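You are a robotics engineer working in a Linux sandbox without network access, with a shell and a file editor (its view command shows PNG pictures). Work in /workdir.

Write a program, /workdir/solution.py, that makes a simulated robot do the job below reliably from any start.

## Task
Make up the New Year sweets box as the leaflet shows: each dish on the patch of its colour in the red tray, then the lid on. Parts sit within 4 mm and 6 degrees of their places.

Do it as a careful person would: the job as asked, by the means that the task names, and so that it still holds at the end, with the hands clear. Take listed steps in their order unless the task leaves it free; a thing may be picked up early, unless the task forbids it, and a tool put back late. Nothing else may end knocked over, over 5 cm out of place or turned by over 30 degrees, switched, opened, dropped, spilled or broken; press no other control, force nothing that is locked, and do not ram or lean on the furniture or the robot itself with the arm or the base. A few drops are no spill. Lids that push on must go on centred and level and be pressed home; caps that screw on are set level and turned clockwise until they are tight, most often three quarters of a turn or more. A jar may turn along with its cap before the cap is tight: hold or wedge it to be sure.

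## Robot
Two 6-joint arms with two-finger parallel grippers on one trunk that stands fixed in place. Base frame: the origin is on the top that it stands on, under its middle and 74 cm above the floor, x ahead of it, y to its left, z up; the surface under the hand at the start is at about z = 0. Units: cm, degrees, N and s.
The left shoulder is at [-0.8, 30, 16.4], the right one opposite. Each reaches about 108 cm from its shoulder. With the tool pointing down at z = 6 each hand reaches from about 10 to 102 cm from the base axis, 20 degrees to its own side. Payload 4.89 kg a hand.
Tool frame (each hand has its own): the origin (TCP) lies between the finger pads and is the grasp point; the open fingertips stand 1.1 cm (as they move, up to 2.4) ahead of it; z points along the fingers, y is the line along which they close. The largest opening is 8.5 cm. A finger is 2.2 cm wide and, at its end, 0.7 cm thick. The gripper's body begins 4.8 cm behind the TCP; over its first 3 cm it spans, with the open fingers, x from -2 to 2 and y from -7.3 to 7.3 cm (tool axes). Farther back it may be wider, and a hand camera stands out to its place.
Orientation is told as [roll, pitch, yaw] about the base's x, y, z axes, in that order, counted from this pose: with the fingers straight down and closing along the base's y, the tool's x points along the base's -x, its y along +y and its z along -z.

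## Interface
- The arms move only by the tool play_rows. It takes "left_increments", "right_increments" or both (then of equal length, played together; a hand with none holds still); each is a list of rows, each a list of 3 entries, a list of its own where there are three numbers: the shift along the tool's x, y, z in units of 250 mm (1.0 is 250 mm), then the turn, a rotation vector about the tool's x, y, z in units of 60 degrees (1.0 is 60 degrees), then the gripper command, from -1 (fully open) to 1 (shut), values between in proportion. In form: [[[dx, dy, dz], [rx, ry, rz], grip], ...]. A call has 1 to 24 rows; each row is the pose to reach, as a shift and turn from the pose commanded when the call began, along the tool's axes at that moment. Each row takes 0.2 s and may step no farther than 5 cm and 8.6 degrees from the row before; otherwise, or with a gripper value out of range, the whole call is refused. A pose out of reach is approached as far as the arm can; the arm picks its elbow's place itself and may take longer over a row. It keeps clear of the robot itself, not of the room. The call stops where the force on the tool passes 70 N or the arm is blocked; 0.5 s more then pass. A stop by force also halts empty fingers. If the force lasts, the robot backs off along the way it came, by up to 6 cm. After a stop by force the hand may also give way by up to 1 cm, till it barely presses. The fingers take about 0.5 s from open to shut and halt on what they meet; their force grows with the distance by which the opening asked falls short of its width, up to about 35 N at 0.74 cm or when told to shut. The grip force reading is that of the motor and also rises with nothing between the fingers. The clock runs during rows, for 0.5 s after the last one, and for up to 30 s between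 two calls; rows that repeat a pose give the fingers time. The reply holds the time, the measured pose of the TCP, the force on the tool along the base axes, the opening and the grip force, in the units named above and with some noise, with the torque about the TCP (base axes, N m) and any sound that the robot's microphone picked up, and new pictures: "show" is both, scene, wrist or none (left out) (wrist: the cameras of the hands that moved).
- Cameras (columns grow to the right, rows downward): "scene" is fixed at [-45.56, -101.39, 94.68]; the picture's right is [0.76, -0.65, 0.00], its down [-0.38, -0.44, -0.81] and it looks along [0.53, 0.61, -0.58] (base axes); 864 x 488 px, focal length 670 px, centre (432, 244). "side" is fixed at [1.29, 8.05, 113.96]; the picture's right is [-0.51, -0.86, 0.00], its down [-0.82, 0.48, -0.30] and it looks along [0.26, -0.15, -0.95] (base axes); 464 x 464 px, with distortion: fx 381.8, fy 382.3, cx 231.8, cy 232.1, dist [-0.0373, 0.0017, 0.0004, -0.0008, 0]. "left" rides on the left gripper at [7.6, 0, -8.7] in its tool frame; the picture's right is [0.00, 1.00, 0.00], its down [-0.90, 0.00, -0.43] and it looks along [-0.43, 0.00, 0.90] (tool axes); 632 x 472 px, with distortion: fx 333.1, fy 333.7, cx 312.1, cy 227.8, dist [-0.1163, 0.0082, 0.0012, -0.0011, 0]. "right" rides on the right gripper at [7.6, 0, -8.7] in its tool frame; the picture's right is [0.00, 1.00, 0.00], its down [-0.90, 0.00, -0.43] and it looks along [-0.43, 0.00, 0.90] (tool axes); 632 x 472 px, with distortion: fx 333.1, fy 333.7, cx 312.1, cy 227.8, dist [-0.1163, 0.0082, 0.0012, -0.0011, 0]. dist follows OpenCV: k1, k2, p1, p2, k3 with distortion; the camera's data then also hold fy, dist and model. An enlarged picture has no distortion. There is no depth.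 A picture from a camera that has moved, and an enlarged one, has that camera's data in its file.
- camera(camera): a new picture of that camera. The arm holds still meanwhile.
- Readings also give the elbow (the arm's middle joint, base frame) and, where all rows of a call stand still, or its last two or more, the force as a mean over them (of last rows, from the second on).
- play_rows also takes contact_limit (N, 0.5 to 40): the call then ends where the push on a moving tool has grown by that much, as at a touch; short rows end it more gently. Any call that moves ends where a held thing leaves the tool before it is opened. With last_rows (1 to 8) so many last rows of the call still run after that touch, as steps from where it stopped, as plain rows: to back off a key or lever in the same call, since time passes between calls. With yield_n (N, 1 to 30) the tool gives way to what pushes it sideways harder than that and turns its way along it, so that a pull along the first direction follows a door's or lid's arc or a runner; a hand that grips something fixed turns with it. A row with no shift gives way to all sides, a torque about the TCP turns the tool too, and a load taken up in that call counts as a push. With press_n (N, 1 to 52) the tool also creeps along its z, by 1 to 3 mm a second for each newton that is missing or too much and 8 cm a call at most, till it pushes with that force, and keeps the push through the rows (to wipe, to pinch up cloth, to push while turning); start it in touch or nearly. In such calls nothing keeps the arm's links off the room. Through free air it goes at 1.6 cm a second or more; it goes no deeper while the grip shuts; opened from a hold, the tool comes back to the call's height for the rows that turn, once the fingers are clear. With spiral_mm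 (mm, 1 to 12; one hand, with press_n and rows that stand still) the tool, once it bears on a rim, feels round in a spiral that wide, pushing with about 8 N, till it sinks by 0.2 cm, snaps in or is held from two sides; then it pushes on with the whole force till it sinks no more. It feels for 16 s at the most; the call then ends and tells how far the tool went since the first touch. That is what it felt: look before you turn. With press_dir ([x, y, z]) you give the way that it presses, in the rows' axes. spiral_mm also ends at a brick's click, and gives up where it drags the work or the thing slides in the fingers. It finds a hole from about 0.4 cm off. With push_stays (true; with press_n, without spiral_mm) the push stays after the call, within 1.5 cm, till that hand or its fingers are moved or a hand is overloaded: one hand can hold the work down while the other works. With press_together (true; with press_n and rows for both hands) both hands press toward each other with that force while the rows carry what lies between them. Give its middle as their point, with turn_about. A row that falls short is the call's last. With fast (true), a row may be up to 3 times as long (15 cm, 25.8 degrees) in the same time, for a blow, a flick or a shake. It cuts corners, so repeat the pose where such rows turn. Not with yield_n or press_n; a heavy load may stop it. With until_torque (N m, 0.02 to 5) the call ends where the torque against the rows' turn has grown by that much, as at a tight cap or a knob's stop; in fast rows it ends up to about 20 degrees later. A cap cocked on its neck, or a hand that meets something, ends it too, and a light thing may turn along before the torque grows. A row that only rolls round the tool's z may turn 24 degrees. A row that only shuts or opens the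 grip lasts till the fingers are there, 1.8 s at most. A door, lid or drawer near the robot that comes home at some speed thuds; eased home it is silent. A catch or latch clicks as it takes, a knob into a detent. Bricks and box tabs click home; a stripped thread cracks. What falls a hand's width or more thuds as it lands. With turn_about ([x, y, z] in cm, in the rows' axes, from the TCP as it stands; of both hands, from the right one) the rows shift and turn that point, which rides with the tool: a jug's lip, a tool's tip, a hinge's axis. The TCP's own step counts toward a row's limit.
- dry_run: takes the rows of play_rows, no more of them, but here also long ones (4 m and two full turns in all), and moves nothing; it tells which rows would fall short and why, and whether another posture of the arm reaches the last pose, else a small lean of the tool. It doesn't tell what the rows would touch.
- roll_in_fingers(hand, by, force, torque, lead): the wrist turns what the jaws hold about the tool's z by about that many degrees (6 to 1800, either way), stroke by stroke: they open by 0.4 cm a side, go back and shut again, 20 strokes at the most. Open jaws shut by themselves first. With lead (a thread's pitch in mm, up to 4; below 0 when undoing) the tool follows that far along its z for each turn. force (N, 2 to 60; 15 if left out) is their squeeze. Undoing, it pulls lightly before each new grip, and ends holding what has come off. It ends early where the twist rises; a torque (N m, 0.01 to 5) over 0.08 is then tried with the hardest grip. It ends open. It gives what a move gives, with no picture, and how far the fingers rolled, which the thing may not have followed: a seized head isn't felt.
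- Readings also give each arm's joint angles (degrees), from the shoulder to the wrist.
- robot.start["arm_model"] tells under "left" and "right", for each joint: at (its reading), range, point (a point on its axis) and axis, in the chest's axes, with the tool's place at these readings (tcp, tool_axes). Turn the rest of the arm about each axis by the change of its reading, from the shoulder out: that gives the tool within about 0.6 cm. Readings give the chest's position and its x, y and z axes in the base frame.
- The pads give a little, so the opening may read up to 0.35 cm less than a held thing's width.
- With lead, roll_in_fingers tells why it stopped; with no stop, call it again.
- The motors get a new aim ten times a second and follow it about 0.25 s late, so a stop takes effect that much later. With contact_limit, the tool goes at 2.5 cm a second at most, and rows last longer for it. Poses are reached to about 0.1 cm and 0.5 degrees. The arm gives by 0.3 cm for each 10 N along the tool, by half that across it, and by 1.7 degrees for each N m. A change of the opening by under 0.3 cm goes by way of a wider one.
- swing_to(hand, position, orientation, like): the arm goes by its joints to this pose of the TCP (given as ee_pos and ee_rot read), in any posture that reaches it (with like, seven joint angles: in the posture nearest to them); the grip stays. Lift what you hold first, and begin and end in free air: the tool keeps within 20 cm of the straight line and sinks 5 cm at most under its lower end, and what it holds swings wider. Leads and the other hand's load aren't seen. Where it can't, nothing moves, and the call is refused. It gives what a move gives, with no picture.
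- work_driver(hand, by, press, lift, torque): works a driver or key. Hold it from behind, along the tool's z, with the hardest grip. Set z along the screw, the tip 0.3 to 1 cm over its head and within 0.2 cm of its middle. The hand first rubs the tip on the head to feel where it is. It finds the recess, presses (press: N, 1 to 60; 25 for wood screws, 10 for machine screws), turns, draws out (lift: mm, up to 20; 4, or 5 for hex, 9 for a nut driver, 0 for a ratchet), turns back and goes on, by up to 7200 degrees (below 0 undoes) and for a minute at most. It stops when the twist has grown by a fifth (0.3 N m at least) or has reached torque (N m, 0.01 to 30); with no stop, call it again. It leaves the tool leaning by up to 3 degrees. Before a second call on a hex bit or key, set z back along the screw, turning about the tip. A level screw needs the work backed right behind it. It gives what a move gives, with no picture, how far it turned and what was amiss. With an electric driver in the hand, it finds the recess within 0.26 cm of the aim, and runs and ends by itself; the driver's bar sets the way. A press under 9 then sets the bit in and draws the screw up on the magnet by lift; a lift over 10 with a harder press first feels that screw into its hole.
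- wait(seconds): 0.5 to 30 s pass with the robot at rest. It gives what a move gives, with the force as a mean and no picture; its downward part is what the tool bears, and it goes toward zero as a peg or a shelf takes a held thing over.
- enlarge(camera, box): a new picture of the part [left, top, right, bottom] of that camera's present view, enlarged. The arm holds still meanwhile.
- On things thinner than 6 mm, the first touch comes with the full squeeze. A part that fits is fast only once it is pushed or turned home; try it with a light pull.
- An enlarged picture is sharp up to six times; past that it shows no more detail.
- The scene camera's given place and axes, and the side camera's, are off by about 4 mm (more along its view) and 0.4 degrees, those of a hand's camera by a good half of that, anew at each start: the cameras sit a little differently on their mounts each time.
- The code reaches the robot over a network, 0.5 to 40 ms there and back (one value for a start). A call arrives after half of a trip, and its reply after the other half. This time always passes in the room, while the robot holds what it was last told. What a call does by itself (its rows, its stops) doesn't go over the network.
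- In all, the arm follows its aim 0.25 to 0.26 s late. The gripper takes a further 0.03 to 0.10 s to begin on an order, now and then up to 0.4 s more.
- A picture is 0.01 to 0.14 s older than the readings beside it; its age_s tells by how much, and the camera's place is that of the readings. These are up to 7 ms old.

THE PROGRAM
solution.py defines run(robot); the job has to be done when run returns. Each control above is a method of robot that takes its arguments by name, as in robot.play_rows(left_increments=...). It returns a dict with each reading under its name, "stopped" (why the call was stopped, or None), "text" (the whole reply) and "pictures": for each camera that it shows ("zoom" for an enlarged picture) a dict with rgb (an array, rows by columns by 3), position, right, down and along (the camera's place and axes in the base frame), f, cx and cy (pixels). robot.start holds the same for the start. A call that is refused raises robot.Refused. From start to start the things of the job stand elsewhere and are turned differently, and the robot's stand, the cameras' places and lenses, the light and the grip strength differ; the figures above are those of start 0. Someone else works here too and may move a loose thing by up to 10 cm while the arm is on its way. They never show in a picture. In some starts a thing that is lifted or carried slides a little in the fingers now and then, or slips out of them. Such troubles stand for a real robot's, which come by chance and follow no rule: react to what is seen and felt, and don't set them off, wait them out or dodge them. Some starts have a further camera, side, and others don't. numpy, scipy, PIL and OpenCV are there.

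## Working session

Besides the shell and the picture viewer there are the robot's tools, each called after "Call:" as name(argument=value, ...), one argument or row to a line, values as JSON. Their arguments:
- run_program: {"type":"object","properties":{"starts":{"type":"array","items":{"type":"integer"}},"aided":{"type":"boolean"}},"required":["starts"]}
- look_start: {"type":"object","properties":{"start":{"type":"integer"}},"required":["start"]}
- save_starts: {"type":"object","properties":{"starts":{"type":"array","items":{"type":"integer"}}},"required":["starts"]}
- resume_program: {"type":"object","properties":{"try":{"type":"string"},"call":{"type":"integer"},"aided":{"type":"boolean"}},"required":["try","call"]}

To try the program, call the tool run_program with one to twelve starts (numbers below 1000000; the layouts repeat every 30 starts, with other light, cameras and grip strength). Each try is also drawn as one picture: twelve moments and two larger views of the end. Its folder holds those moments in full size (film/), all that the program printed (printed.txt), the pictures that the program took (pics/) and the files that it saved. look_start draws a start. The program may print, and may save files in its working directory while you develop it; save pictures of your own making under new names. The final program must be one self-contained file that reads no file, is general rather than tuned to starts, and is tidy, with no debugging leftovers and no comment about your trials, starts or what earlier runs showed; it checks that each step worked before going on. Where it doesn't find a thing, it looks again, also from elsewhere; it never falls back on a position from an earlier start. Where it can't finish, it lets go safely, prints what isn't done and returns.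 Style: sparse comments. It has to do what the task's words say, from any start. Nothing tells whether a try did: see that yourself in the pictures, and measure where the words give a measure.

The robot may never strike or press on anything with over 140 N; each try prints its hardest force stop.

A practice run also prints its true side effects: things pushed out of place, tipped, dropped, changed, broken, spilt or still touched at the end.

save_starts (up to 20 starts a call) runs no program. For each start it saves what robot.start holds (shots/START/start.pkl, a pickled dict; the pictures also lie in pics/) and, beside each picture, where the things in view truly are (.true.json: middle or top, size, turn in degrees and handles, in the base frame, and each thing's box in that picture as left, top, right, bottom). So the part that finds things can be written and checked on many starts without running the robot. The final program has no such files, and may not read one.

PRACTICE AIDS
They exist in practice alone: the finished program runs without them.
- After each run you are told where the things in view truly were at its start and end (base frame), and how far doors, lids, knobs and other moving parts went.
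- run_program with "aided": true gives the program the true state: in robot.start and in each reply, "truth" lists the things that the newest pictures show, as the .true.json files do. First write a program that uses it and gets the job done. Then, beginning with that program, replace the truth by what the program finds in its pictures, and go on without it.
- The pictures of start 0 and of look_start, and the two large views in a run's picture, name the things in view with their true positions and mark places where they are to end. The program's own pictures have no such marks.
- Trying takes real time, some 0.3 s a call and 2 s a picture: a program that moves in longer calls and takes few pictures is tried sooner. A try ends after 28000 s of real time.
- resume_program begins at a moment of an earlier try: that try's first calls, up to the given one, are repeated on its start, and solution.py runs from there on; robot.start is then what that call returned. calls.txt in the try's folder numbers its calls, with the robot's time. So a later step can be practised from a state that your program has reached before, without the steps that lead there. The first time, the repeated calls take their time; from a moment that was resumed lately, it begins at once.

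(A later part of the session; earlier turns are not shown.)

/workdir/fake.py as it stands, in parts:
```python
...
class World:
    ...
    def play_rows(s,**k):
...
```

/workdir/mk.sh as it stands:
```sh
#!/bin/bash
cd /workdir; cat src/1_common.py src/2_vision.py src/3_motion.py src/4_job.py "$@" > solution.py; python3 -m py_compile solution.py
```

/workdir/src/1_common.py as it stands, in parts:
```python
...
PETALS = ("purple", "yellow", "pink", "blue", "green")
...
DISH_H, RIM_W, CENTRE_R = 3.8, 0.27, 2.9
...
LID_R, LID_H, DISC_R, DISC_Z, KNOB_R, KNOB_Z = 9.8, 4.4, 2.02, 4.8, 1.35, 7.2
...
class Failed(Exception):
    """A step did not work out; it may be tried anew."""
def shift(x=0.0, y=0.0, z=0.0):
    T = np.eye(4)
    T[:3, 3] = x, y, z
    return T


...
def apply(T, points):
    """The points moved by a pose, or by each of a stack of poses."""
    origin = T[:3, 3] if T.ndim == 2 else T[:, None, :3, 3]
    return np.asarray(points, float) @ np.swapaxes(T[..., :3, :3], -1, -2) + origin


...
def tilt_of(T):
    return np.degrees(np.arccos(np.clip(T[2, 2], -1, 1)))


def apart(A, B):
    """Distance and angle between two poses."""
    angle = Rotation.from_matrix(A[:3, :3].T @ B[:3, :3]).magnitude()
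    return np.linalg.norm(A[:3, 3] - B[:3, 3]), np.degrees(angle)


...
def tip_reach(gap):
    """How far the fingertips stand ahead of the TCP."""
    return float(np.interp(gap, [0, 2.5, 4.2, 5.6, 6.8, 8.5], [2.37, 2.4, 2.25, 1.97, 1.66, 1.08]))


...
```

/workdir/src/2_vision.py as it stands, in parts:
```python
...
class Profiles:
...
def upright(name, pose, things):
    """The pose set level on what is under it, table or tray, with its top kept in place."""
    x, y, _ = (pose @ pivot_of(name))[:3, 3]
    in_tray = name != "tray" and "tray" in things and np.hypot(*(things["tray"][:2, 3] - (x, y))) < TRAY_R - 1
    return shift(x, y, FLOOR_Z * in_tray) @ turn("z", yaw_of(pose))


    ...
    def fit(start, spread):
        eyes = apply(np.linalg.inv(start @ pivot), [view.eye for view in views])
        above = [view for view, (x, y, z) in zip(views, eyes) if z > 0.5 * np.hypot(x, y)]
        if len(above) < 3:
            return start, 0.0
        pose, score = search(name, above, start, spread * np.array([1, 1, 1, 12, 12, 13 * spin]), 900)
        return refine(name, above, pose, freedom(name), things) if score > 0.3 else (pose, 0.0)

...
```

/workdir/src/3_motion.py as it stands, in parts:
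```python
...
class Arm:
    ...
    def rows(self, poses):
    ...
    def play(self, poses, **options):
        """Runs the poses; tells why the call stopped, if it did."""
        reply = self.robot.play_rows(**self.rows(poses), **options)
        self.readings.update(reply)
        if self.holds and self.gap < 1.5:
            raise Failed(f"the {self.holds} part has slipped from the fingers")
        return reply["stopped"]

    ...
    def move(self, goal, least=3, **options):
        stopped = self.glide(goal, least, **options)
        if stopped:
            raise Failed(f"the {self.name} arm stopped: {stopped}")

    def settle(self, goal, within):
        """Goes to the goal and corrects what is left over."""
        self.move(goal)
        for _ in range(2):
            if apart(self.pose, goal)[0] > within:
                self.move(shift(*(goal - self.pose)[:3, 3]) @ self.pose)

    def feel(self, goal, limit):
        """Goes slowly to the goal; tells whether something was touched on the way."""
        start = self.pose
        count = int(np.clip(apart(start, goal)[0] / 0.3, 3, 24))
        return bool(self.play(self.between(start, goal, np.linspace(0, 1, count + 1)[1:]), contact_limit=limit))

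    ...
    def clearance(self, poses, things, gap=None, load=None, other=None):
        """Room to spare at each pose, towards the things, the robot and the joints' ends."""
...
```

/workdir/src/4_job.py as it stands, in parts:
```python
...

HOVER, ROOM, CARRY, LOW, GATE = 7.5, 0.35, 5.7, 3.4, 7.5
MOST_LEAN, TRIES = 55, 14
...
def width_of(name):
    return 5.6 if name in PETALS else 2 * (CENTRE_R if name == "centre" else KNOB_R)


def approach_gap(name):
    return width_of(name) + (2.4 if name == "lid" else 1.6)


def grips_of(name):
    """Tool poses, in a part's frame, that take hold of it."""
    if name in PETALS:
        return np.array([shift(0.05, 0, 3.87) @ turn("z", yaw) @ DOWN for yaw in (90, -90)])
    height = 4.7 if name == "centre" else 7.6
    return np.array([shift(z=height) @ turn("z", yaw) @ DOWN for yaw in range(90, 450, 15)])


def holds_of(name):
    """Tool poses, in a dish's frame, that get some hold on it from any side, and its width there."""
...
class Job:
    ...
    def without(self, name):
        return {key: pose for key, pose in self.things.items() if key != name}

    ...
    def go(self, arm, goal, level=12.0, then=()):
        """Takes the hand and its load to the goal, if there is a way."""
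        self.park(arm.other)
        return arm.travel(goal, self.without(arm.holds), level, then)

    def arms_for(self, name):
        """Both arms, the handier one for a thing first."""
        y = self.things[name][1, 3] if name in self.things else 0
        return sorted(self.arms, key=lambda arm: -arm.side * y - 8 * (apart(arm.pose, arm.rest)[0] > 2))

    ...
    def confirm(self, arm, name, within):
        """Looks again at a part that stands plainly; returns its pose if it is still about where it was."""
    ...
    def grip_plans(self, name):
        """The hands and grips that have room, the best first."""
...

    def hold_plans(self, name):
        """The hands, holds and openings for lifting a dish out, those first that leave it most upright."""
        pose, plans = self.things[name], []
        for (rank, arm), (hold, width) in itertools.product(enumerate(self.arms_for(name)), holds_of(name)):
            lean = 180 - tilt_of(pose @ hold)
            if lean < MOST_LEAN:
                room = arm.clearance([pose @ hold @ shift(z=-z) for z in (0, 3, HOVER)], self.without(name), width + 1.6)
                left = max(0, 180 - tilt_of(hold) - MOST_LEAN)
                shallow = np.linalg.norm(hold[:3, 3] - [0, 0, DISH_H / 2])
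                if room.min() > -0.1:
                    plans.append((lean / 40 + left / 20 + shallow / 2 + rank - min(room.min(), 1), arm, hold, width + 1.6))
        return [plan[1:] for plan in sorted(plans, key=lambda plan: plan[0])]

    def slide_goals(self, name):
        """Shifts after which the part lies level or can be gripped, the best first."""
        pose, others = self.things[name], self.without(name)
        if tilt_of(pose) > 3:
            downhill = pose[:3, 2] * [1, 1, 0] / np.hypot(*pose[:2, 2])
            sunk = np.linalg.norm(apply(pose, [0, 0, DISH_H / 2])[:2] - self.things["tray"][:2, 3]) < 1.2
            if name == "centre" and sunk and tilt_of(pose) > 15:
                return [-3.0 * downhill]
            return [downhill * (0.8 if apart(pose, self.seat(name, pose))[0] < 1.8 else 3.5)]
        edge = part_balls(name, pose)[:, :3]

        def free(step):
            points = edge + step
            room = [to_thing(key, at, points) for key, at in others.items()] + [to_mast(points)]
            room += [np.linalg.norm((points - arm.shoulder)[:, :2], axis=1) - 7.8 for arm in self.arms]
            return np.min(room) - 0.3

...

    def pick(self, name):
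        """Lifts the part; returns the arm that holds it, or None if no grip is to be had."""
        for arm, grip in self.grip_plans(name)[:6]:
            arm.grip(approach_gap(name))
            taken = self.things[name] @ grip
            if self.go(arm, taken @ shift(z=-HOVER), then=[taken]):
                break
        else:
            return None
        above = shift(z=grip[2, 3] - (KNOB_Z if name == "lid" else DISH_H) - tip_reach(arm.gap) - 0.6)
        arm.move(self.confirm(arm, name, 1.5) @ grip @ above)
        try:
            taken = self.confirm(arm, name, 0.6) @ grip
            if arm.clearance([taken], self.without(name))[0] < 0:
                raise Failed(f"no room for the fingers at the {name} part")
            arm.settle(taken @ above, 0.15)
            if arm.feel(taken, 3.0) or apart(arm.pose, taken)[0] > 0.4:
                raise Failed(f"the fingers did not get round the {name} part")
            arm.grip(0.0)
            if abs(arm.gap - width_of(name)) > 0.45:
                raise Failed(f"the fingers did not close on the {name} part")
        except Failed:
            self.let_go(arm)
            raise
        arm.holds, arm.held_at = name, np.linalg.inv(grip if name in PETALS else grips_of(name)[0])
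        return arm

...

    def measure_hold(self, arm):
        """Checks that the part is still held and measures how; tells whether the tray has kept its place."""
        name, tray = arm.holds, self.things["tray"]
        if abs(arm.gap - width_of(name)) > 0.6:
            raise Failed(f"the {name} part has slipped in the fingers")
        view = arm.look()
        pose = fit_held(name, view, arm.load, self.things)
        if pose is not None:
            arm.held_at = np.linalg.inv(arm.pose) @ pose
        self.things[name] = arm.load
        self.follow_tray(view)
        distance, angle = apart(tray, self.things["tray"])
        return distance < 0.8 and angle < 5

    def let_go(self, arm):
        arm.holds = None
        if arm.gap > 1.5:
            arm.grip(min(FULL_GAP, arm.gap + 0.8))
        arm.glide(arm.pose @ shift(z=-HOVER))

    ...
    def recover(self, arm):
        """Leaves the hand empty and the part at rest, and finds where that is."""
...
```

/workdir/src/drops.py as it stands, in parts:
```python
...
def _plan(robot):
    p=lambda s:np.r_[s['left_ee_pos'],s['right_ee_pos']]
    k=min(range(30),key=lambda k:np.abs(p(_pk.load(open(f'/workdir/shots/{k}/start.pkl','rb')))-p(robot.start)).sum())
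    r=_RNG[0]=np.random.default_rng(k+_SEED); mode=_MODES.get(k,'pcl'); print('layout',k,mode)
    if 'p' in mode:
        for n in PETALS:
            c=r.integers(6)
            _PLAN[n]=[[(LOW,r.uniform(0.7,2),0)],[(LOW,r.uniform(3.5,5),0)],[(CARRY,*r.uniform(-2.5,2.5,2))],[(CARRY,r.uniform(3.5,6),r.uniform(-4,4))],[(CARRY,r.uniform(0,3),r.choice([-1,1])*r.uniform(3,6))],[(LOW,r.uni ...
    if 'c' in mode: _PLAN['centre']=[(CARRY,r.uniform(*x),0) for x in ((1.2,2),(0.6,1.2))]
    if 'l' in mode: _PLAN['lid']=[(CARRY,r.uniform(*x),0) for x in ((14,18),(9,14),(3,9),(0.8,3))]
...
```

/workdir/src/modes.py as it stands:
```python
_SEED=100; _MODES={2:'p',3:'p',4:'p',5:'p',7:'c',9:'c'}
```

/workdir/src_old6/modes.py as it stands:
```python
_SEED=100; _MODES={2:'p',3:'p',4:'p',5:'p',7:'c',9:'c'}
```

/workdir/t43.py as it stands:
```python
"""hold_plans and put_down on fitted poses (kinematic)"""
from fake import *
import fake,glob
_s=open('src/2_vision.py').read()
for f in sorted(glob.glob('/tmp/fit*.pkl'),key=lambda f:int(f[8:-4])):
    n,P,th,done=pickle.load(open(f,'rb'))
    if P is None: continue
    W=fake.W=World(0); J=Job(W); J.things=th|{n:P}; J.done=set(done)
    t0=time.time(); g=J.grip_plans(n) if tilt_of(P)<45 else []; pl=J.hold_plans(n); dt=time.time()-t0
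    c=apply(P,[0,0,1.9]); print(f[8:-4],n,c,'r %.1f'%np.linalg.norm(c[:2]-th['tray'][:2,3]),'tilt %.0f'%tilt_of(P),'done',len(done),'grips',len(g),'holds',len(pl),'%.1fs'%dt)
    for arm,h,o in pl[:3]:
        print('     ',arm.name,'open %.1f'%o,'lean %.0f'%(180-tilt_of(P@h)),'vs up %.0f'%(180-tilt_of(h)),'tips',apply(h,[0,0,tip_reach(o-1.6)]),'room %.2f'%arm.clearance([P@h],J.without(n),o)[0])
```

View /tmp/m.png

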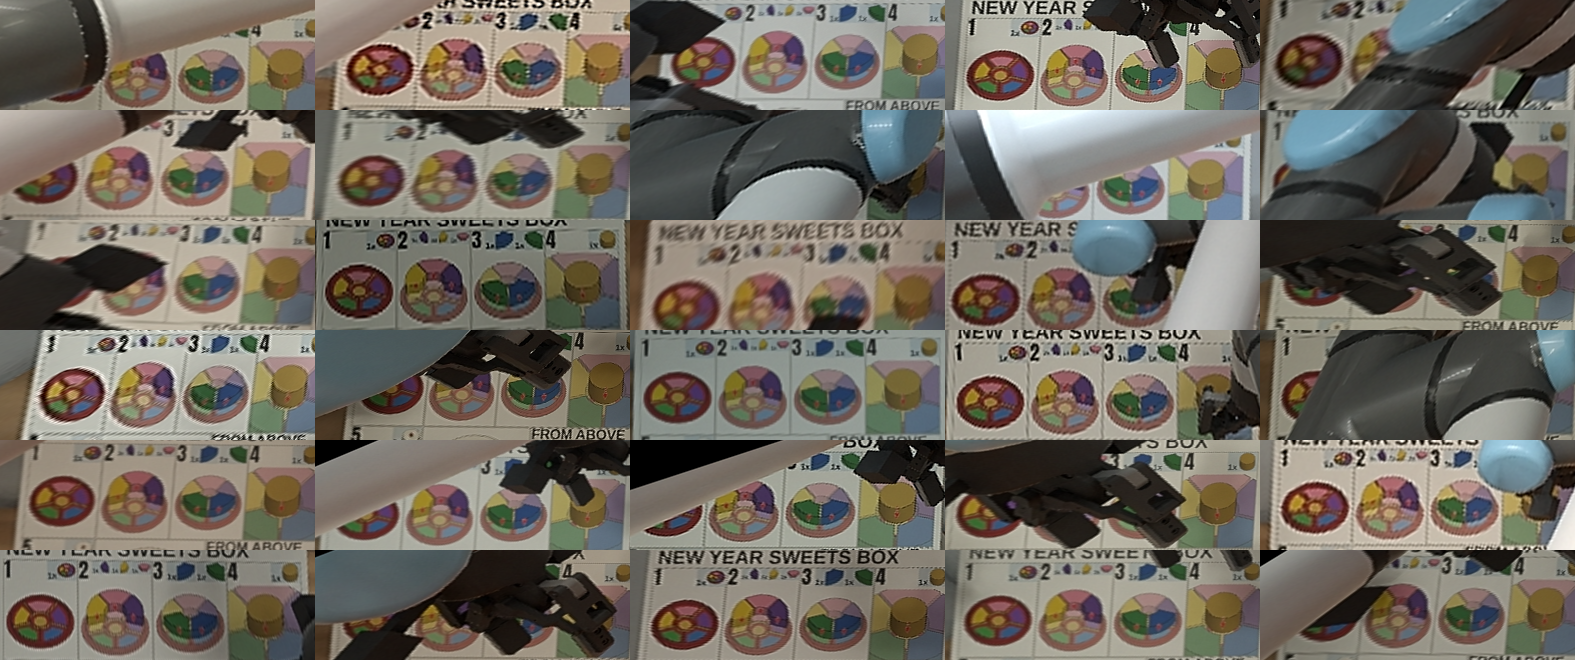

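```bash
cd /workdir && python3 - <<'EOF'
s=open('src/4_job.py').read()
def rep(a,b):
    global s
    assert s.count(a)==1,a
    s=s.replace(a,b)
rep('''            sunk = np.linalg.norm(apply(pose, [0, 0, DISH_H / 2])[:2] - self.things["tray"][:2, 3]) < 1.2
            if name == "centre" and sunk and tilt_of(pose) > 15:
                return [-3.0 * downhill]
''','')
a=s.index('    def hold_plans'); b=s.index('    def slide_goals')
s=s[:a]+'''    def hold_plans(self, name):
        """The hands, tool poses and widths for lifting a dish out, those first that can set it down upright."""
        pose, others, plans = self.things[name], self.without(name), []
        for (rank, arm), (hold, width) in itertools.product(enumerate(self.arms_for(name)), holds_of(name)):
            lean, off_axis = 180 - tilt_of(pose @ hold), 180 - tilt_of(hold)
            if lean < MOST_LEAN:
                room = arm.clearance([pose @ hold @ shift(z=-z) for z in (0, 3, HOVER)], others, width + PLAY).min()
                shallow = np.linalg.norm(hold[:3, 3] - [0, 0, DISH_H / 2])
                cost = lean / 40 + max(0, off_axis - MOST_LEAN) / 20 + shallow / 2 + rank - min(room, 1)
                if room > -0.1:
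                    plans.append((cost, arm, pose @ hold, width))
        return [plan[1:] for plan in sorted(plans, key=lambda plan: plan[0])]

'''+s[b:]
rep('HOVER, ROOM, CARRY, LOW, GATE = 7.5, 0.35, 5.7, 3.4, 7.5','HOVER, ROOM, PLAY, CARRY, LOW, GATE = 7.5, 0.35, 1.6, 5.7, 3.4, 7.5')
rep('return width_of(name) + (2.4 if name == "lid" else 1.6)','return width_of(name) + (2.4 if name == "lid" else PLAY)')
a=s.index('    def pick(self'); b=s.index('    def measure_hold')
s=s[:a]+'''    def close_on(self, arm, name, taken, width, within):
        """Lowers the fingers round the part and shuts them; draws back if they do not get it."""
        arm.feel(taken, 3.0)
        if apart(arm.pose, taken)[0] < within:
            arm.grip(0.0)
            if abs(arm.gap - width) < within:
                return
        self.let_go(arm)
        raise Failed(f"the fingers did not get round the {name} part")

    def pick(self, name):
        """Grips the part from above; returns the arm that holds it, or None if no grip is to be had."""
        for arm, grip in self.grip_plans(name)[:6]:
            arm.grip(approach_gap(name))
            taken = self.things[name] @ grip
            if self.go(arm, taken @ shift(z=-HOVER), then=[taken]):
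                break
        else:
            return None
        above = shift(z=grip[2, 3] - (KNOB_Z if name == "lid" else DISH_H) - tip_reach(arm.gap) - 0.6)
        arm.move(self.confirm(arm, name, 1.5) @ grip @ above)
        try:
            taken = self.confirm(arm, name, 0.6) @ grip
            if arm.clearance([taken], self.without(name))[0] < 0:
                raise Failed(f"no room for the fingers at the {name} part")
        except Failed:
            self.let_go(arm)
            raise
        arm.settle(taken @ above, 0.15)
        self.close_on(arm, name, taken, width_of(name), 0.45)
        arm.holds, arm.held_at = name, np.linalg.inv(grip if name in PETALS else grips_of(name)[0])
        return arm

    def lift_out(self, name):
        """Takes a tipped dish by whatever hold there is and sets it on the table; tells whether there was one."""
        for arm, taken, width in self.hold_plans(name)[:24:2]:
            arm.grip(width + PLAY)
            if self.go(arm, taken @ shift(z=-HOVER), then=[taken]):
                break
        else:
            return False
        arm.settle(taken @ shift(z=-HOVER), 0.15)
        self.close_on(arm, name, taken, width, 0.8)
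        arm.holds, arm.held_at = name, np.linalg.inv(arm.pose) @ self.things[name]
        arm.move(shift(z=1.2) @ arm.pose)
        self.recover(arm)
        return True

'''+s[b:]
open('src/4_job.py','w').write(s)
s=open('src/3_motion.py').read()
rep('''        reply = self.robot.play_rows(**self.rows(poses), **options)
''','''        try:
            reply = self.robot.play_rows(**self.rows(poses), **options)
        except self.robot.Refused as refusal:
            raise Failed(f"the {self.name} arm's move was refused: {refusal}") from refusal
''')
open('src/3_motion.py','w').write(s)
s=open('t43.py').read()
s=s.replace("for arm,h,o in pl[:3]:","for arm,h,o in pl[:3]:\n        h=np.linalg.inv(P)@h; o+=1.6").replace("glob.glob('/tmp/fit*.pkl')","glob.glob('/tmp/fit[56][0-9].pkl')")
open('t43.py','w').write(s)
EOF
export OMP_NUM_THREADS=1 OPENBLAS_NUM_THREADS=1; ./mk.sh; python3 t43.py; python3 fake.py 0 8
```

```text
52 pink [36.2  2.4  6.3] r 4.1 tilt 0 done 2 grips 4 holds 80 0.6s
      left open 7.2 lean 0 vs up 0 tips [ 0.  -0.   1.6] room 2.78
      left open 7.2 lean 0 vs up 0 tips [ 0.  -0.   1.6] room 2.78
      left open 7.2 lean 0 vs up 0 tips [ 0.  -0.   2.1] room 3.18
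53 pink [36.2  2.4  6.4] r 4.3 tilt 0 done 2 grips 4 holds 80 0.6s
      left open 7.2 lean 0 vs up 0 tips [0.  0.  1.6] room 2.68
      left open 7.2 lean 0 vs up 0 tips [0.  0.  1.6] room 2.68
      left open 7.2 lean 0 vs up 0 tips [ 0.  -0.   2.1] room 3.09
54 centre [32.   2.   3.7] r 0.1 tilt 35 done 5 grips 0 holds 28 5.5s
      left open 7.4 lean 6 vs up 30 tips [-0.6  0.2  2.9] room 0.65
      left open 7.4 lean 10 vs up 45 tips [-0.8  0.2  2.7] room 0.58
      left open 7.4 lean 6 vs up 30 tips [-0.3  0.1  2.5] room 0.15
55 centre [32.2  2.1  3.7] r 0.2 tilt 34 done 5 grips 0 holds 23 6.2s
      left open 7.4 lean 6 vs up 30 tips [-0.6 -0.   2.9] room 0.58
      left open 7.4 lean 6 vs up 30 tips [-0.4 -0.   2.5] room 0.08
      left open 7.4 lean 11 vs up 45 tips [-0.8 -0.   2.7] room 0.48
56 centre [32.4  2.1  3.5] r 0.2 tilt 29 done 5 grips 0 holds 19 5.4s
      left open 7.4 lean 3 vs up 30 tips [-0.6  0.2  2.9] room 0.51
      left open 7.4 lean 5 vs up 30 tips [-0.6 -0.   2.9] room 0.32
      left open 7.4 lean 3 vs up 30 tips [-0.3  0.1  2.5] room 0.01
57 centre [32.2  2.2  3.4] r 0.2 tilt 26 done 5 grips 0 holds 17 5.3s
      left open 7.4 lean 5 vs up 30 tips [-0.6  0.2  2.9] room 0.41
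      left open 7.4 lean 5 vs up 30 tips [-0.3  0.1  2.5] room -0.09
      left open 7.4 lean 11 vs up 15 tips [-0.3  0.1  3.1] room 0.31
58 centre [31.9  2.1  3.4] r 0.2 tilt 86 done 5 grips 0 holds 28 3.4s
      left open 7.4 lean 11 vs up 75 tips [-0.7  0.2  2.1] room -0.04
      left open 7.4 lean 4 vs up 90 tips [-0.7  0.2  1.9] room 0.05
      left open 5.4 lean 4 vs up 90 tips [-1.6  0.4  1.9] room 0.69
59 centre [32.1  2.1  3.3] r 0.2 tilt 89 done 5 grips 0 holds 32 3.3s
      left open 5.4 lean 5 vs up 90 tips [-1.6 -0.4  1.9] room 0.74
      left open 5.4 lean 5 vs up 90 tips [-1.6 -0.4  1.9] room 0.74
      left open 5.4 lean 10 vs up 90 tips [-1.7 -0.   1.9] room 0.65
60 centre [31.9  1.5  3.3] r 0.1 tilt 88 done 5 grips 0 holds 38 4.4s
      left open 5.4 lean 2 vs up 90 tips [-1.6  0.4  1.9] room 0.78
      left open 5.4 lean 2 vs up 90 tips [-1.6  0.4  1.9] room 0.78
      left open 7.4 lean 2 vs up 90 tips [-0.7  0.2  1.9] room -0.07
0 The sweets box is made up.
     pu:rg ye:r pi:rg -S -S bl:rg gr:lg ce:lvrvr li:r | calls 166 t 315 over dishes 62 tray 88 cpu 15
8 The sweets box is made up.
     pu:l ye:rg -S pi:rg -S bl:lg gr:lg ce:rvrvr li:r | calls 168 t 317 over dishes 76 tray 71 cpu 15
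```

```bash
cd /workdir && sed -i "s/for x in ((1.2,2),(0.6,1.2))/for x in ((0.95,1.1),(1.1,1.5),(0.6,0.95))/" src/drops.py && echo "_SEED=200; _MODES={28:'c',10:'c',11:'c',12:'l',14:'l',16:'p'}" > src/modes.py && ./mk.sh src/dev.py src/drops.py src/modes.py
```

```text
(no output)
```

Call:
run_program(
  starts=[28,10,11,12,14,16],
  aided=true,
)

```text
start 28: the program ran to its end; ended at 1338 s after 655 calls; force stops 0; side effects: none; picture: runs/032_start28/film.png
truly, at the start (base frame, cm): pink petal dish middle [21.8, -15.2, 1.9], turned -90.0 degrees; yellow petal dish middle [9.8, 15.5, 1.9], turned -10.0 degrees; green petal dish middle [31.8, 20.6, 1.9], turned 42.0 degrees; blue petal dish middle [18.2, -27.4, 1.9], turned 147.0 degrees; purple petal dish middle [27.3, 37.1, 1.9], turned 53.0 degrees; round centre dish middle [49.0, 36.0, 1.9], turned -145.0 degrees; gift tray lid middle [40.5, -36.8, 3.6], turned 94.0 degrees; leaflet middle [56.8, 7.4, 13.3], turned -86.0 degrees; round gift tray middle [32.0, 2.0, 1.1], turned -90.0 degrees
truly, at the end (base frame, cm): pink petal dish middle [37.9, 2.0, 2.5], turned -2.0 degrees; yellow petal dish middle [33.8, 7.6, 2.5], turned 71.0 degrees; green petal dish middle [27.3, 5.5, 2.5], turned 146.0 degrees; blue petal dish middle [27.2, -1.4, 2.5], turned -143.0 degrees; purple petal dish middle [33.8, -3.6, 2.5], turned -72.0 degrees; round centre dish middle [32.0, 2.0, 2.5], turned -101.0 degrees; gift tray lid middle [32.0, 2.1, 4.2], turned 95.0 degrees
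The sweets box is made up.
real 2408 s cpu 677 s looks 146

start 10: the program ran to its end; ended at 1340 s after 620 calls; force stops 0; side effects: none; picture: runs/032_start10/film.png
truly, at the start (base frame, cm): pink petal dish middle [10.3, -13.1, 1.9], turned -80.0 degrees; yellow petal dish middle [36.3, 27.3, 1.9], turned -140.0 degrees; green petal dish middle [26.8, 12.0, 1.9], turned 115.0 degrees; blue petal dish middle [29.6, -47.8, 1.9], turned 34.0 degrees; purple petal dish middle [13.6, 29.1, 1.9], turned -150.0 degrees; round centre dish middle [49.5, 23.2, 1.9], turned -8.0 degrees; gift tray lid middle [56.2, -40.3, 3.6], turned 12.0 degrees; leaflet middle [57.6, -5.4, 13.3], turned -85.0 degrees; round gift tray middle [32.0, -8.0, 1.1], turned -90.0 degrees
truly, at the end (base frame, cm): pink petal dish middle [37.9, -7.9, 2.5], turned 0.0 degrees; yellow petal dish middle [33.8, -2.4, 2.5], turned 70.0 degrees; green petal dish middle [27.3, -4.5, 2.5], turned 145.0 degrees; blue petal dish middle [27.2, -11.3, 2.5], turned -143.0 degrees; purple petal dish middle [33.8, -13.6, 2.5], turned -72.0 degrees; round centre dish middle [22.0, -19.2, 1.9], turned -28.0 degrees; gift tray lid middle [56.2, -40.3, 3.6], turned 12.0 degrees; round gift tray middle [32.0, -8.0, 1.1], turned -90.0 degrees; leaflet middle [57.6, -5.4, 13.3], turned -85.0 degrees
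Not done: centre, lid
real 2560 s cpu 727 s looks 132

start 11: the program ran to its end; ended at 1191 s after 625 calls; force stops 0; side effects: none; picture: runs/032_start11/film.png
truly, at the start (base frame, cm): pink petal dish middle [24.4, -8.1, 1.9], turned 30.0 degrees; yellow petal dish middle [35.4, 47.9, 1.9], turned -2.0 degrees; green petal dish middle [43.1, 31.1, 1.9], turned 18.0 degrees; blue petal dish middle [15.0, -28.7, 1.9], turned -56.0 degrees; purple petal dish middle [6.2, 24.8, 1.9], turned -173.0 degrees; round centre dish middle [55.5, 50.1, 1.9], turned 147.0 degrees; gift tray lid middle [46.2, -19.6, 3.6], turned 1.0 degrees; leaflet middle [60.4, 14.8, 13.3], turned -93.0 degrees; round gift tray middle [32.0, 12.0, 1.1], turned -90.0 degrees
truly, at the end (base frame, cm): pink petal dish middle [37.8, 12.1, 2.5], turned -2.0 degrees; yellow petal dish middle [33.7, 17.6, 2.5], turned 71.0 degrees; green petal dish middle [27.3, 15.5, 2.5], turned 145.0 degrees; blue petal dish middle [27.2, 8.6, 2.5], turned -143.0 degrees; purple petal dish middle [33.8, 6.4, 2.5], turned -72.0 degrees; round centre dish middle [31.9, 12.0, 2.5], turned -172.0 degrees; gift tray lid middle [32.0, 12.0, 4.2], turned 1.0 degrees
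The sweets box is made up.
real 2130 s cpu 532 s looks 146

start 12: the program ran to its end; ended at 952 s after 524 calls; force stops 0; side effects: none; picture: runs/032_start12/film.png
truly, at the start (base frame, cm): pink petal dish middle [18.3, -7.2, 1.9], turned 42.0 degrees; yellow petal dish middle [37.4, 49.9, 1.9], turned -83.0 degrees; green petal dish middle [41.0, 31.1, 1.9], turned -158.0 degrees; blue petal dish middle [12.1, -24.5, 1.9], turned 112.0 degrees; purple petal dish middle [14.8, 12.0, 1.9], turned -14.0 degrees; round centre dish middle [28.9, 30.6, 1.9], turned -101.0 degrees; gift tray lid middle [41.8, -16.5, 3.6], turned -91.0 degrees; leaflet middle [62.4, 12.0, 13.3], turned -90.0 degrees; round gift tray middle [32.0, 12.0, 1.1], turned -90.0 degrees
truly, at the end (base frame, cm): pink petal dish middle [37.8, 11.9, 2.5], turned 0.0 degrees; yellow petal dish middle [33.9, 17.5, 2.5], turned 71.0 degrees; green petal dish middle [27.3, 15.5, 2.5], turned 144.0 degrees; blue petal dish middle [27.2, 8.6, 2.5], turned -145.0 degrees; purple petal dish middle [33.8, 6.4, 2.5], turned -72.0 degrees; round centre dish middle [32.0, 12.0, 2.5], turned -99.0 degrees; gift tray lid middle [32.1, 12.1, 4.2], turned -87.0 degrees
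The sweets box is made up.
real 1765 s cpu 337 s looks 124

start 14: the program ran to its end; ended at 1064 s after 561 calls; force stops 0; side effects: none; picture: runs/032_start14/film.png
truly, at the start (base frame, cm): pink petal dish middle [19.0, -13.0, 1.9], turned -40.0 degrees; yellow petal dish middle [30.5, 37.2, 1.9], turned -22.0 degrees; green petal dish middle [42.8, 23.4, 1.9], turned -70.0 degrees; blue petal dish middle [20.6, -30.6, 1.9], turned 80.0 degrees; purple petal dish middle [7.7, 21.5, 1.9], turned 153.0 degrees; round centre dish middle [41.4, 38.9, 1.9], turned -28.0 degrees; gift tray lid middle [42.5, -19.0, 3.6], turned -90.0 degrees; leaflet middle [62.4, 7.0, 13.3], turned -90.0 degrees; round gift tray middle [32.0, 7.0, 1.1], turned -90.0 degrees
truly, at the end (base frame, cm): pink petal dish middle [37.8, 6.9, 2.5], turned 0.0 degrees; yellow petal dish middle [33.9, 12.6, 2.5], turned 72.0 degrees; green petal dish middle [27.3, 10.4, 2.5], turned 144.0 degrees; blue petal dish middle [27.3, 3.6, 2.5], turned -144.0 degrees; purple petal dish middle [33.8, 1.4, 2.5], turned -72.0 degrees; round centre dish middle [32.0, 7.0, 2.5], turned -27.0 degrees; gift tray lid middle [32.0, 7.0, 4.2], turned -93.0 degrees
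The sweets box is made up.
real 1898 s cpu 377 s looks 129

start 16: the program ran to its end; ended at 1307 s after 621 calls; force stops 0; side effects: none; picture: runs/032_start16/film.png
truly, at the start (base frame, cm): pink petal dish middle [9.4, -16.8, 1.9], turned 40.0 degrees; yellow petal dish middle [8.1, 22.5, 1.9], turned -21.0 degrees; green petal dish middle [39.6, 20.6, 1.9], turned 143.0 degrees; blue petal dish middle [21.8, -28.4, 1.9], turned 164.0 degrees; purple petal dish middle [22.2, 21.6, 1.9], turned -38.0 degrees; round centre dish middle [47.5, 32.6, 1.9], turned 14.0 degrees; gift tray lid middle [37.5, -24.0, 3.6], turned -90.0 degrees; leaflet middle [57.4, 2.0, 13.3], turned -90.0 degrees; round gift tray middle [27.0, 2.0, 1.1], turned -90.0 degrees
truly, at the end (base frame, cm): pink petal dish middle [32.9, 2.4, 2.5], turned 1.0 degrees; yellow petal dish middle [29.0, 7.8, 2.5], turned 73.0 degrees; green petal dish middle [22.4, 5.7, 2.5], turned 144.0 degrees; blue petal dish middle [22.5, -1.3, 2.5], turned -143.0 degrees; purple petal dish middle [29.0, -3.2, 2.5], turned -71.0 degrees; round centre dish middle [27.1, 2.3, 2.5], turned 12.0 degrees; gift tray lid middle [27.3, 2.2, 4.2], turned -90.0 degrees
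The sweets box is made up.
real 2377 s cpu 687 s looks 141
```

```bash
cd /workdir; python3 sq.py 032_start{28,10,11,12,14,16}; grep -c . runs/032_start10/trace.txt; tail -45 runs/032_start10/trace.txt | grep -v "^  \[" | cut -c1-200
```

```text
== 032_start28

drop centre z 5.7 off 1.0 0.0 | <has slipped from the> 60o(e1.4 35/58) STUDY(6v..65 [1.   0.57] e0.2 48/58 52s) 66o(e1.8 26/58) STUDY(4v..69 [0.84 0.71] e0.2 46/58 29s) LIFT_OUT PUT_DOWN 70o(e0.0 0/0) PICK 75c(e0.1 0/0) 76c(e0.0 0/0) PLACE 
drop centre z 5.7 off 1.3 0.0 | <has slipped from the> 78o-..81o- STUDY(10v..87 [0.6  0.54] e0.1 57/67 75s) 88o-..91o- STUDY(10v..97 [0.6 0.5] e0.1 61/67 80s) LIFT_OUT PUT_DOWN 98o(e0.1 0/0) PICK 103c(e0.0 0/0) 104c(e0.1 0/0) PLACE 
drop centre z 5.7 off 0.8 0.0 | <has slipped from the> 106o-..109o- STUDY(9v..114 [0.57 0.57] e0.2 42/49 58s) 115o-..118o- STUDY(10v..124 [0.53 0.53] e0.2 38/49 68s) LIFT_OUT PUT_DOWN 125o(e0.0 0/0) PICK 130c(e0.0 0/0) 131c(e0.0 0/0) PLACE INSERT
== 032_start10

drop centre z 5.7 off 1.1 0.0 | <has slipped from the> 57o- 58o(e1.1 37/59) 59o- STUDY(7v..64 [0.68 0.58] e0.2 55/59 61s) 65o- 66o(e1.1 39/59) 67o- STUDY(7v..72 [0.79 0.61] e0.3 51/59 55s) LIFT_OUT PUT_DOWN 73o(e0.1 0/0) PICK 77c(e0.0 0/0) 78c(e0.1 0/0) PLACE 
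drop centre z 5.7 off 1.4 0.0 | <has slipped from the> 80o(e0.1 9/10) STUDY(5v..84 [0.37 3.74] e0.1 10/10 5s) 85o(e0.1 8/10) STUDY(5v..89 [0.45 3.8 ] e0.1 10/10 7s) PICK LIFT_OUT PUT_DOWN <has slipped from the> 90o-..93o- STUDY(9v..98 [0.35 0.66] e0.1 86/90 73s) 99o-..102o- STUDY(9v..107 [0.37 0.69] e0.1 85/90 61s) LIFT_OUT PUT_DOWN 108o(e0.1 0/0) PICK 112c(e0.0 0/0) 113c(e0.0 0/0) PLACE 
drop centre z 5.7 off 0.7 0.0 | <has slipped from the> 115o-..118o- STUDY(8v..122 [0.61 0.54] e0.2 53/52 56s) 123o-..126o- STUDY(9v..131 [0.59 0.55] e0.1 43/52 58s) LIFT_OUT PUT_DOWN <finds no way back> PICK SLIDE <finds no way back> PICK SLIDE <finds no way back> PICK SLIDE <finds no way back> PICK SLIDE <finds no way back> PICK SLIDE <finds no way back> <finds no way back>
== 032_start11

drop centre z 5.7 off 1.0 0.0 | <has slipped from the> 64o(e1.8 28/59) STUDY(5v..68 [0.81 0.59] e0.3 45/59 45s) 69o(e1.6 27/59) STUDY(6v..74 [1.11 0.58] e0.3 52/59 47s) LIFT_OUT PUT_DOWN <has slipped from the> 75o(e1.6 3/0) STUDY(6v..80 [0.4  2.96] e0.0 0/0 8s) 81o(e1.0 12/0) STUDY(6v..86 [0.35 3.13] e0.0 0/0 8s) PICK PLACE 
drop centre z 5.7 off 1.3 0.0 | <has slipped from the> 88o(e0.8 28/30) STUDY(6v..93 [1.03 0.64] e0.2 21/30 42s) 94o(e1.3 38/30) STUDY(6v..99 [1.08 0.66] e0.2 27/30 39s) LIFT_OUT PUT_DOWN 100o(e0.0 0/0) PICK 104c(e0.0 0/0) 105c(e0.0 0/0) PLACE 
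drop centre z 5.7 off 0.7 0.0 | <has slipped from the> 107o(e0.9 25/42) STUDY(6v..112 [0.33 1.58] e1.4 13/42 9s) 113o(e1.4 23/42) STUDY(6v..118 [0.28 1.51] e1.5 12/42 10s) PICK LIFT_OUT SLIDE <stopped: out of reach> <stopped: out of reach> 119o- 120o(e0.8 15/42) 121o(e1.6 39/42) STUDY(7v..126 [1.26 0.68] e0.3 36/42 48s) LIFT_OUT PUT_DOWN 127o(e0.0 0/0) PICK 131c(e0.0 0/0) 132c(e0.0 0/0) PLACE INSERT
== 032_start12

drop lid z 5.7 off 16.3 0.0 | <has slipped from the> 67o(e2.6 0/14) STUDY(6v..72 [1.9  2.47] e0.1 13/14 15s) 73o(e0.3 14/14) STUDY(7v..79 [3.03 1.72] e0.1 12/14 20s) PICK PLACE 
drop lid z 5.7 off 10.5 0.0 | <has slipped from the> 81o(e3.0 30/16) STUDY(6v..86 [2.46 2.44] e0.1 15/16 16s) 87o(e1.6 25/16) STUDY(7v..93 [2.54 2.14] e0.1 17/16 20s) PICK PLACE 
drop lid z 5.7 off 5.9 0.0 | <has slipped from the> 95o(e2.3 25/19) STUDY(6v..100 [2.9  2.11] e0.1 19/19 17s) 101o(e1.8 28/19) STUDY(6v..106 [2.67 2.43] e0.1 18/19 15s) PICK PLACE 
drop lid z 5.7 off 2.5 0.0 | <has slipped from the> 108o(e1.4 31/18) STUDY(6v..113 [3.01 2.47] e0.1 18/18 17s) 114o(e1.6 22/18) STUDY(6v..119 [2.2  2.83] e0.1 17/18 18s) PICK PLACE INSERT
== 032_start14

drop lid z 5.7 off 14.4 0.0 | <has slipped from the> 64o(e1.7 20/15) STUDY(6v..69 [2.41 1.76] e0.3 12/15 17s) 70o(e0.5 12/15) STUDY(6v..75 [3.27 1.65] e0.2 14/15 17s) PICK PLACE 
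drop lid z 5.7 off 11.1 0.0 | <has slipped from the> 77o(e1.7 27/17) STUDY(7v..83 [2.53 1.26] NONE /17 21s) 84t(e1.5 17/17) 85o(e1.8 20/17) STUDY(7v..91 [2.11 1.34] e0.2 15/17 20s) 92o(e1.6 21/17) STUDY(7v..98 [2.34 1.32] e0.2 16/17 18s) PICK PLACE 
drop lid z 5.7 off 3.3 0.0 | <has slipped from the> 100o(e0.1 0/0) STUDY(6v..105 [5.65 2.73] e0.1 0/0 18s) 106o(e0.1 0/0) STUDY(6v..111 [4.87 2.73] e0.1 0/0 22s) PICK PLACE 
drop lid z 5.7 off 2.8 0.0 | <has slipped from the> 113o(e1.4 20/17) STUDY(6v..118 [2.95 2.27] e0.1 17/17 19s) 119o(e1.0 12/17) STUDY(6v..124 [2.17 2.07] e0.2 16/17 20s) PICK PLACE INSERT
== 032_start16

drop purple z 3.4 off 0.4 0.0 | <has slipped from the> 18o(e0.1 0/0) STUDY(7v..24 [1.72 4.17] e0.1 0/0 33s) 25o(e0.0 0/0) STUDY(7v..31 [1.98 4.27] e0.1 0/0 34s) PICK SLIDE 32c(e0.0 0/0) 33(e0.1 0/0) PICK 34c(e0.1 0/0) 35c(e0.0 0/0) PLACE 
drop yellow z 3.4 off 0.8 0.0 | <has slipped from the> 37o(e0.1 0/0) STUDY(6v..42 [0.28 5.22] e0.1 0/0 29s) 43o(e0.1 0/0) STUDY(6v..48 [0.32 5.59] e0.1 0/0 29s) PICK 49c(e0.1 0/0) 50c(e0.1 0/0) PLACE 
drop pink z 5.7 off 0.9 -0.5 | <has slipped from the> 52o(e0.7 4/24) STUDY(7v..58 [0.16 4.15] e0.1 24/24 34s) 59o(e0.1 24/24) STUDY(7v..65 [0.18 4.61] e0.1 24/24 34s) LIFT_OUT PUT_DOWN 66o(e0.0 0/0) PICK 71c(e0.0 0/0) 72c(e0.1 0/0) PLACE INSERT 
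drop blue z 3.4 off 3.6 0.0 | <has slipped from the> 81o-..84o- STUDY(9v..89 [0.   0.77] e0.1 83/90 110s) 90o-..93o- STUDY(8v..97 [0.   0.81] e0.2 90/90 94s) LIFT_OUT PUT_DOWN 98o(e0.1 0/0) PICK 103c(e0.0 0/0) 104c(e0.1 0/0) PLACE INSERT 
drop green z 3.4 off 0.4 0.0 | <has slipped from the> 113o(e0.1 0/0) STUDY(6v..118 [0.28 5.17] e0.1 0/0 26s) 119o(e0.1 0/0) STUDY(6v..124 [0.37 5.36] e0.1 0/0 25s) PICK 125c(e0.1 0/0) 126c(e0.1 0/0) PLACE INSERT
452
    no way right [ 22.04 -19.07  13.67] yaw 0 lean 180
    no way right [ 22.04 -19.07  13.67] yaw -30 lean 180
    no way right [ 22.04 -19.07  13.67] yaw 0 lean 180
    no way right [ 22.04 -19.07  13.67] yaw -30 lean 180
    no way right [ 22.04 -19.07  13.67] yaw 0 lean 180
    no way right [ 22.04 -19.07  13.67] yaw -30 lean 180
    no way right [ 22.04 -19.07  13.67] yaw 0 lean 180
    no way right [ 22.04 -19.07  13.67] yaw -30 lean 180
    no way right [ 22.04 -19.07  13.67] yaw 0 lean 180
    no way right [ 22.04 -19.07  13.67] yaw -30 lean 180
inspect ['centre'] t=1329
    no way right [ 24.85 -19.07  16.82] yaw 0 lean 180
    no way right [ 22.45 -19.07  28.58] yaw 0 lean 180
    no way right [ 23.45 -21.49  16.82] yaw -60 lean 180
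    no way right [ 23.45 -16.64  16.82] yaw 60 lean 180
the right arm finds no way back
pick ['centre'] t=1329
    no way right [ 22.01 -19.08  12.2 ] yaw 4 lean 180
    no way right [ 22.01 -19.08  12.2 ] yaw 19 lean 180
    no way right [ 22.01 -19.08  12.2 ] yaw 34 lean 180
    no way right [ 22.01 -19.08  12.2 ] yaw -11 lean 180
    no way right [ 22.01 -19.08  12.2 ] yaw 49 lean 180
    no way right [ 22.01 -19.08  12.2 ] yaw 64 lean 180
slide ['centre'] t=1334
    no way right [ 22.04 -19.07  13.67] yaw 0 lean 180
    no way right [ 22.04 -19.07  13.67] yaw -30 lean 180
    no way right [ 22.04 -19.07  13.67] yaw 0 lean 180
    no way right [ 22.04 -19.07  13.67] yaw -30 lean 180
    no way right [ 22.04 -19.07  13.67] yaw 0 lean 180
    no way right [ 22.04 -19.07  13.67] yaw -30 lean 180
    no way right [ 22.04 -19.07  13.67] yaw 0 lean 180
    no way right [ 22.04 -19.07  13.67] yaw -30 lean 180
    no way right [ 22.04 -19.07  13.67] yaw 0 lean 180
    no way right [ 22.04 -19.07  13.67] yaw -30 lean 180
    no way right [ 22.04 -19.07  13.67] yaw 0 lean 180
    no way right [ 22.04 -19.07  13.67] yaw -30 lean 180
inspect ['centre'] t=1340
    no way right [ 24.85 -19.07  16.82] yaw 0 lean 180
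    no way right [ 22.45 -19.07  28.58] yaw 0 lean 180
    no way right [ 23.45 -21.49  16.82] yaw -60 lean 180
    no way right [ 23.45 -16.64  16.82] yaw 60 lean 180
the right arm finds no way back
the right arm finds no way back
Not done: centre, lid
real 2560 s cpu 727 s looks 132
```

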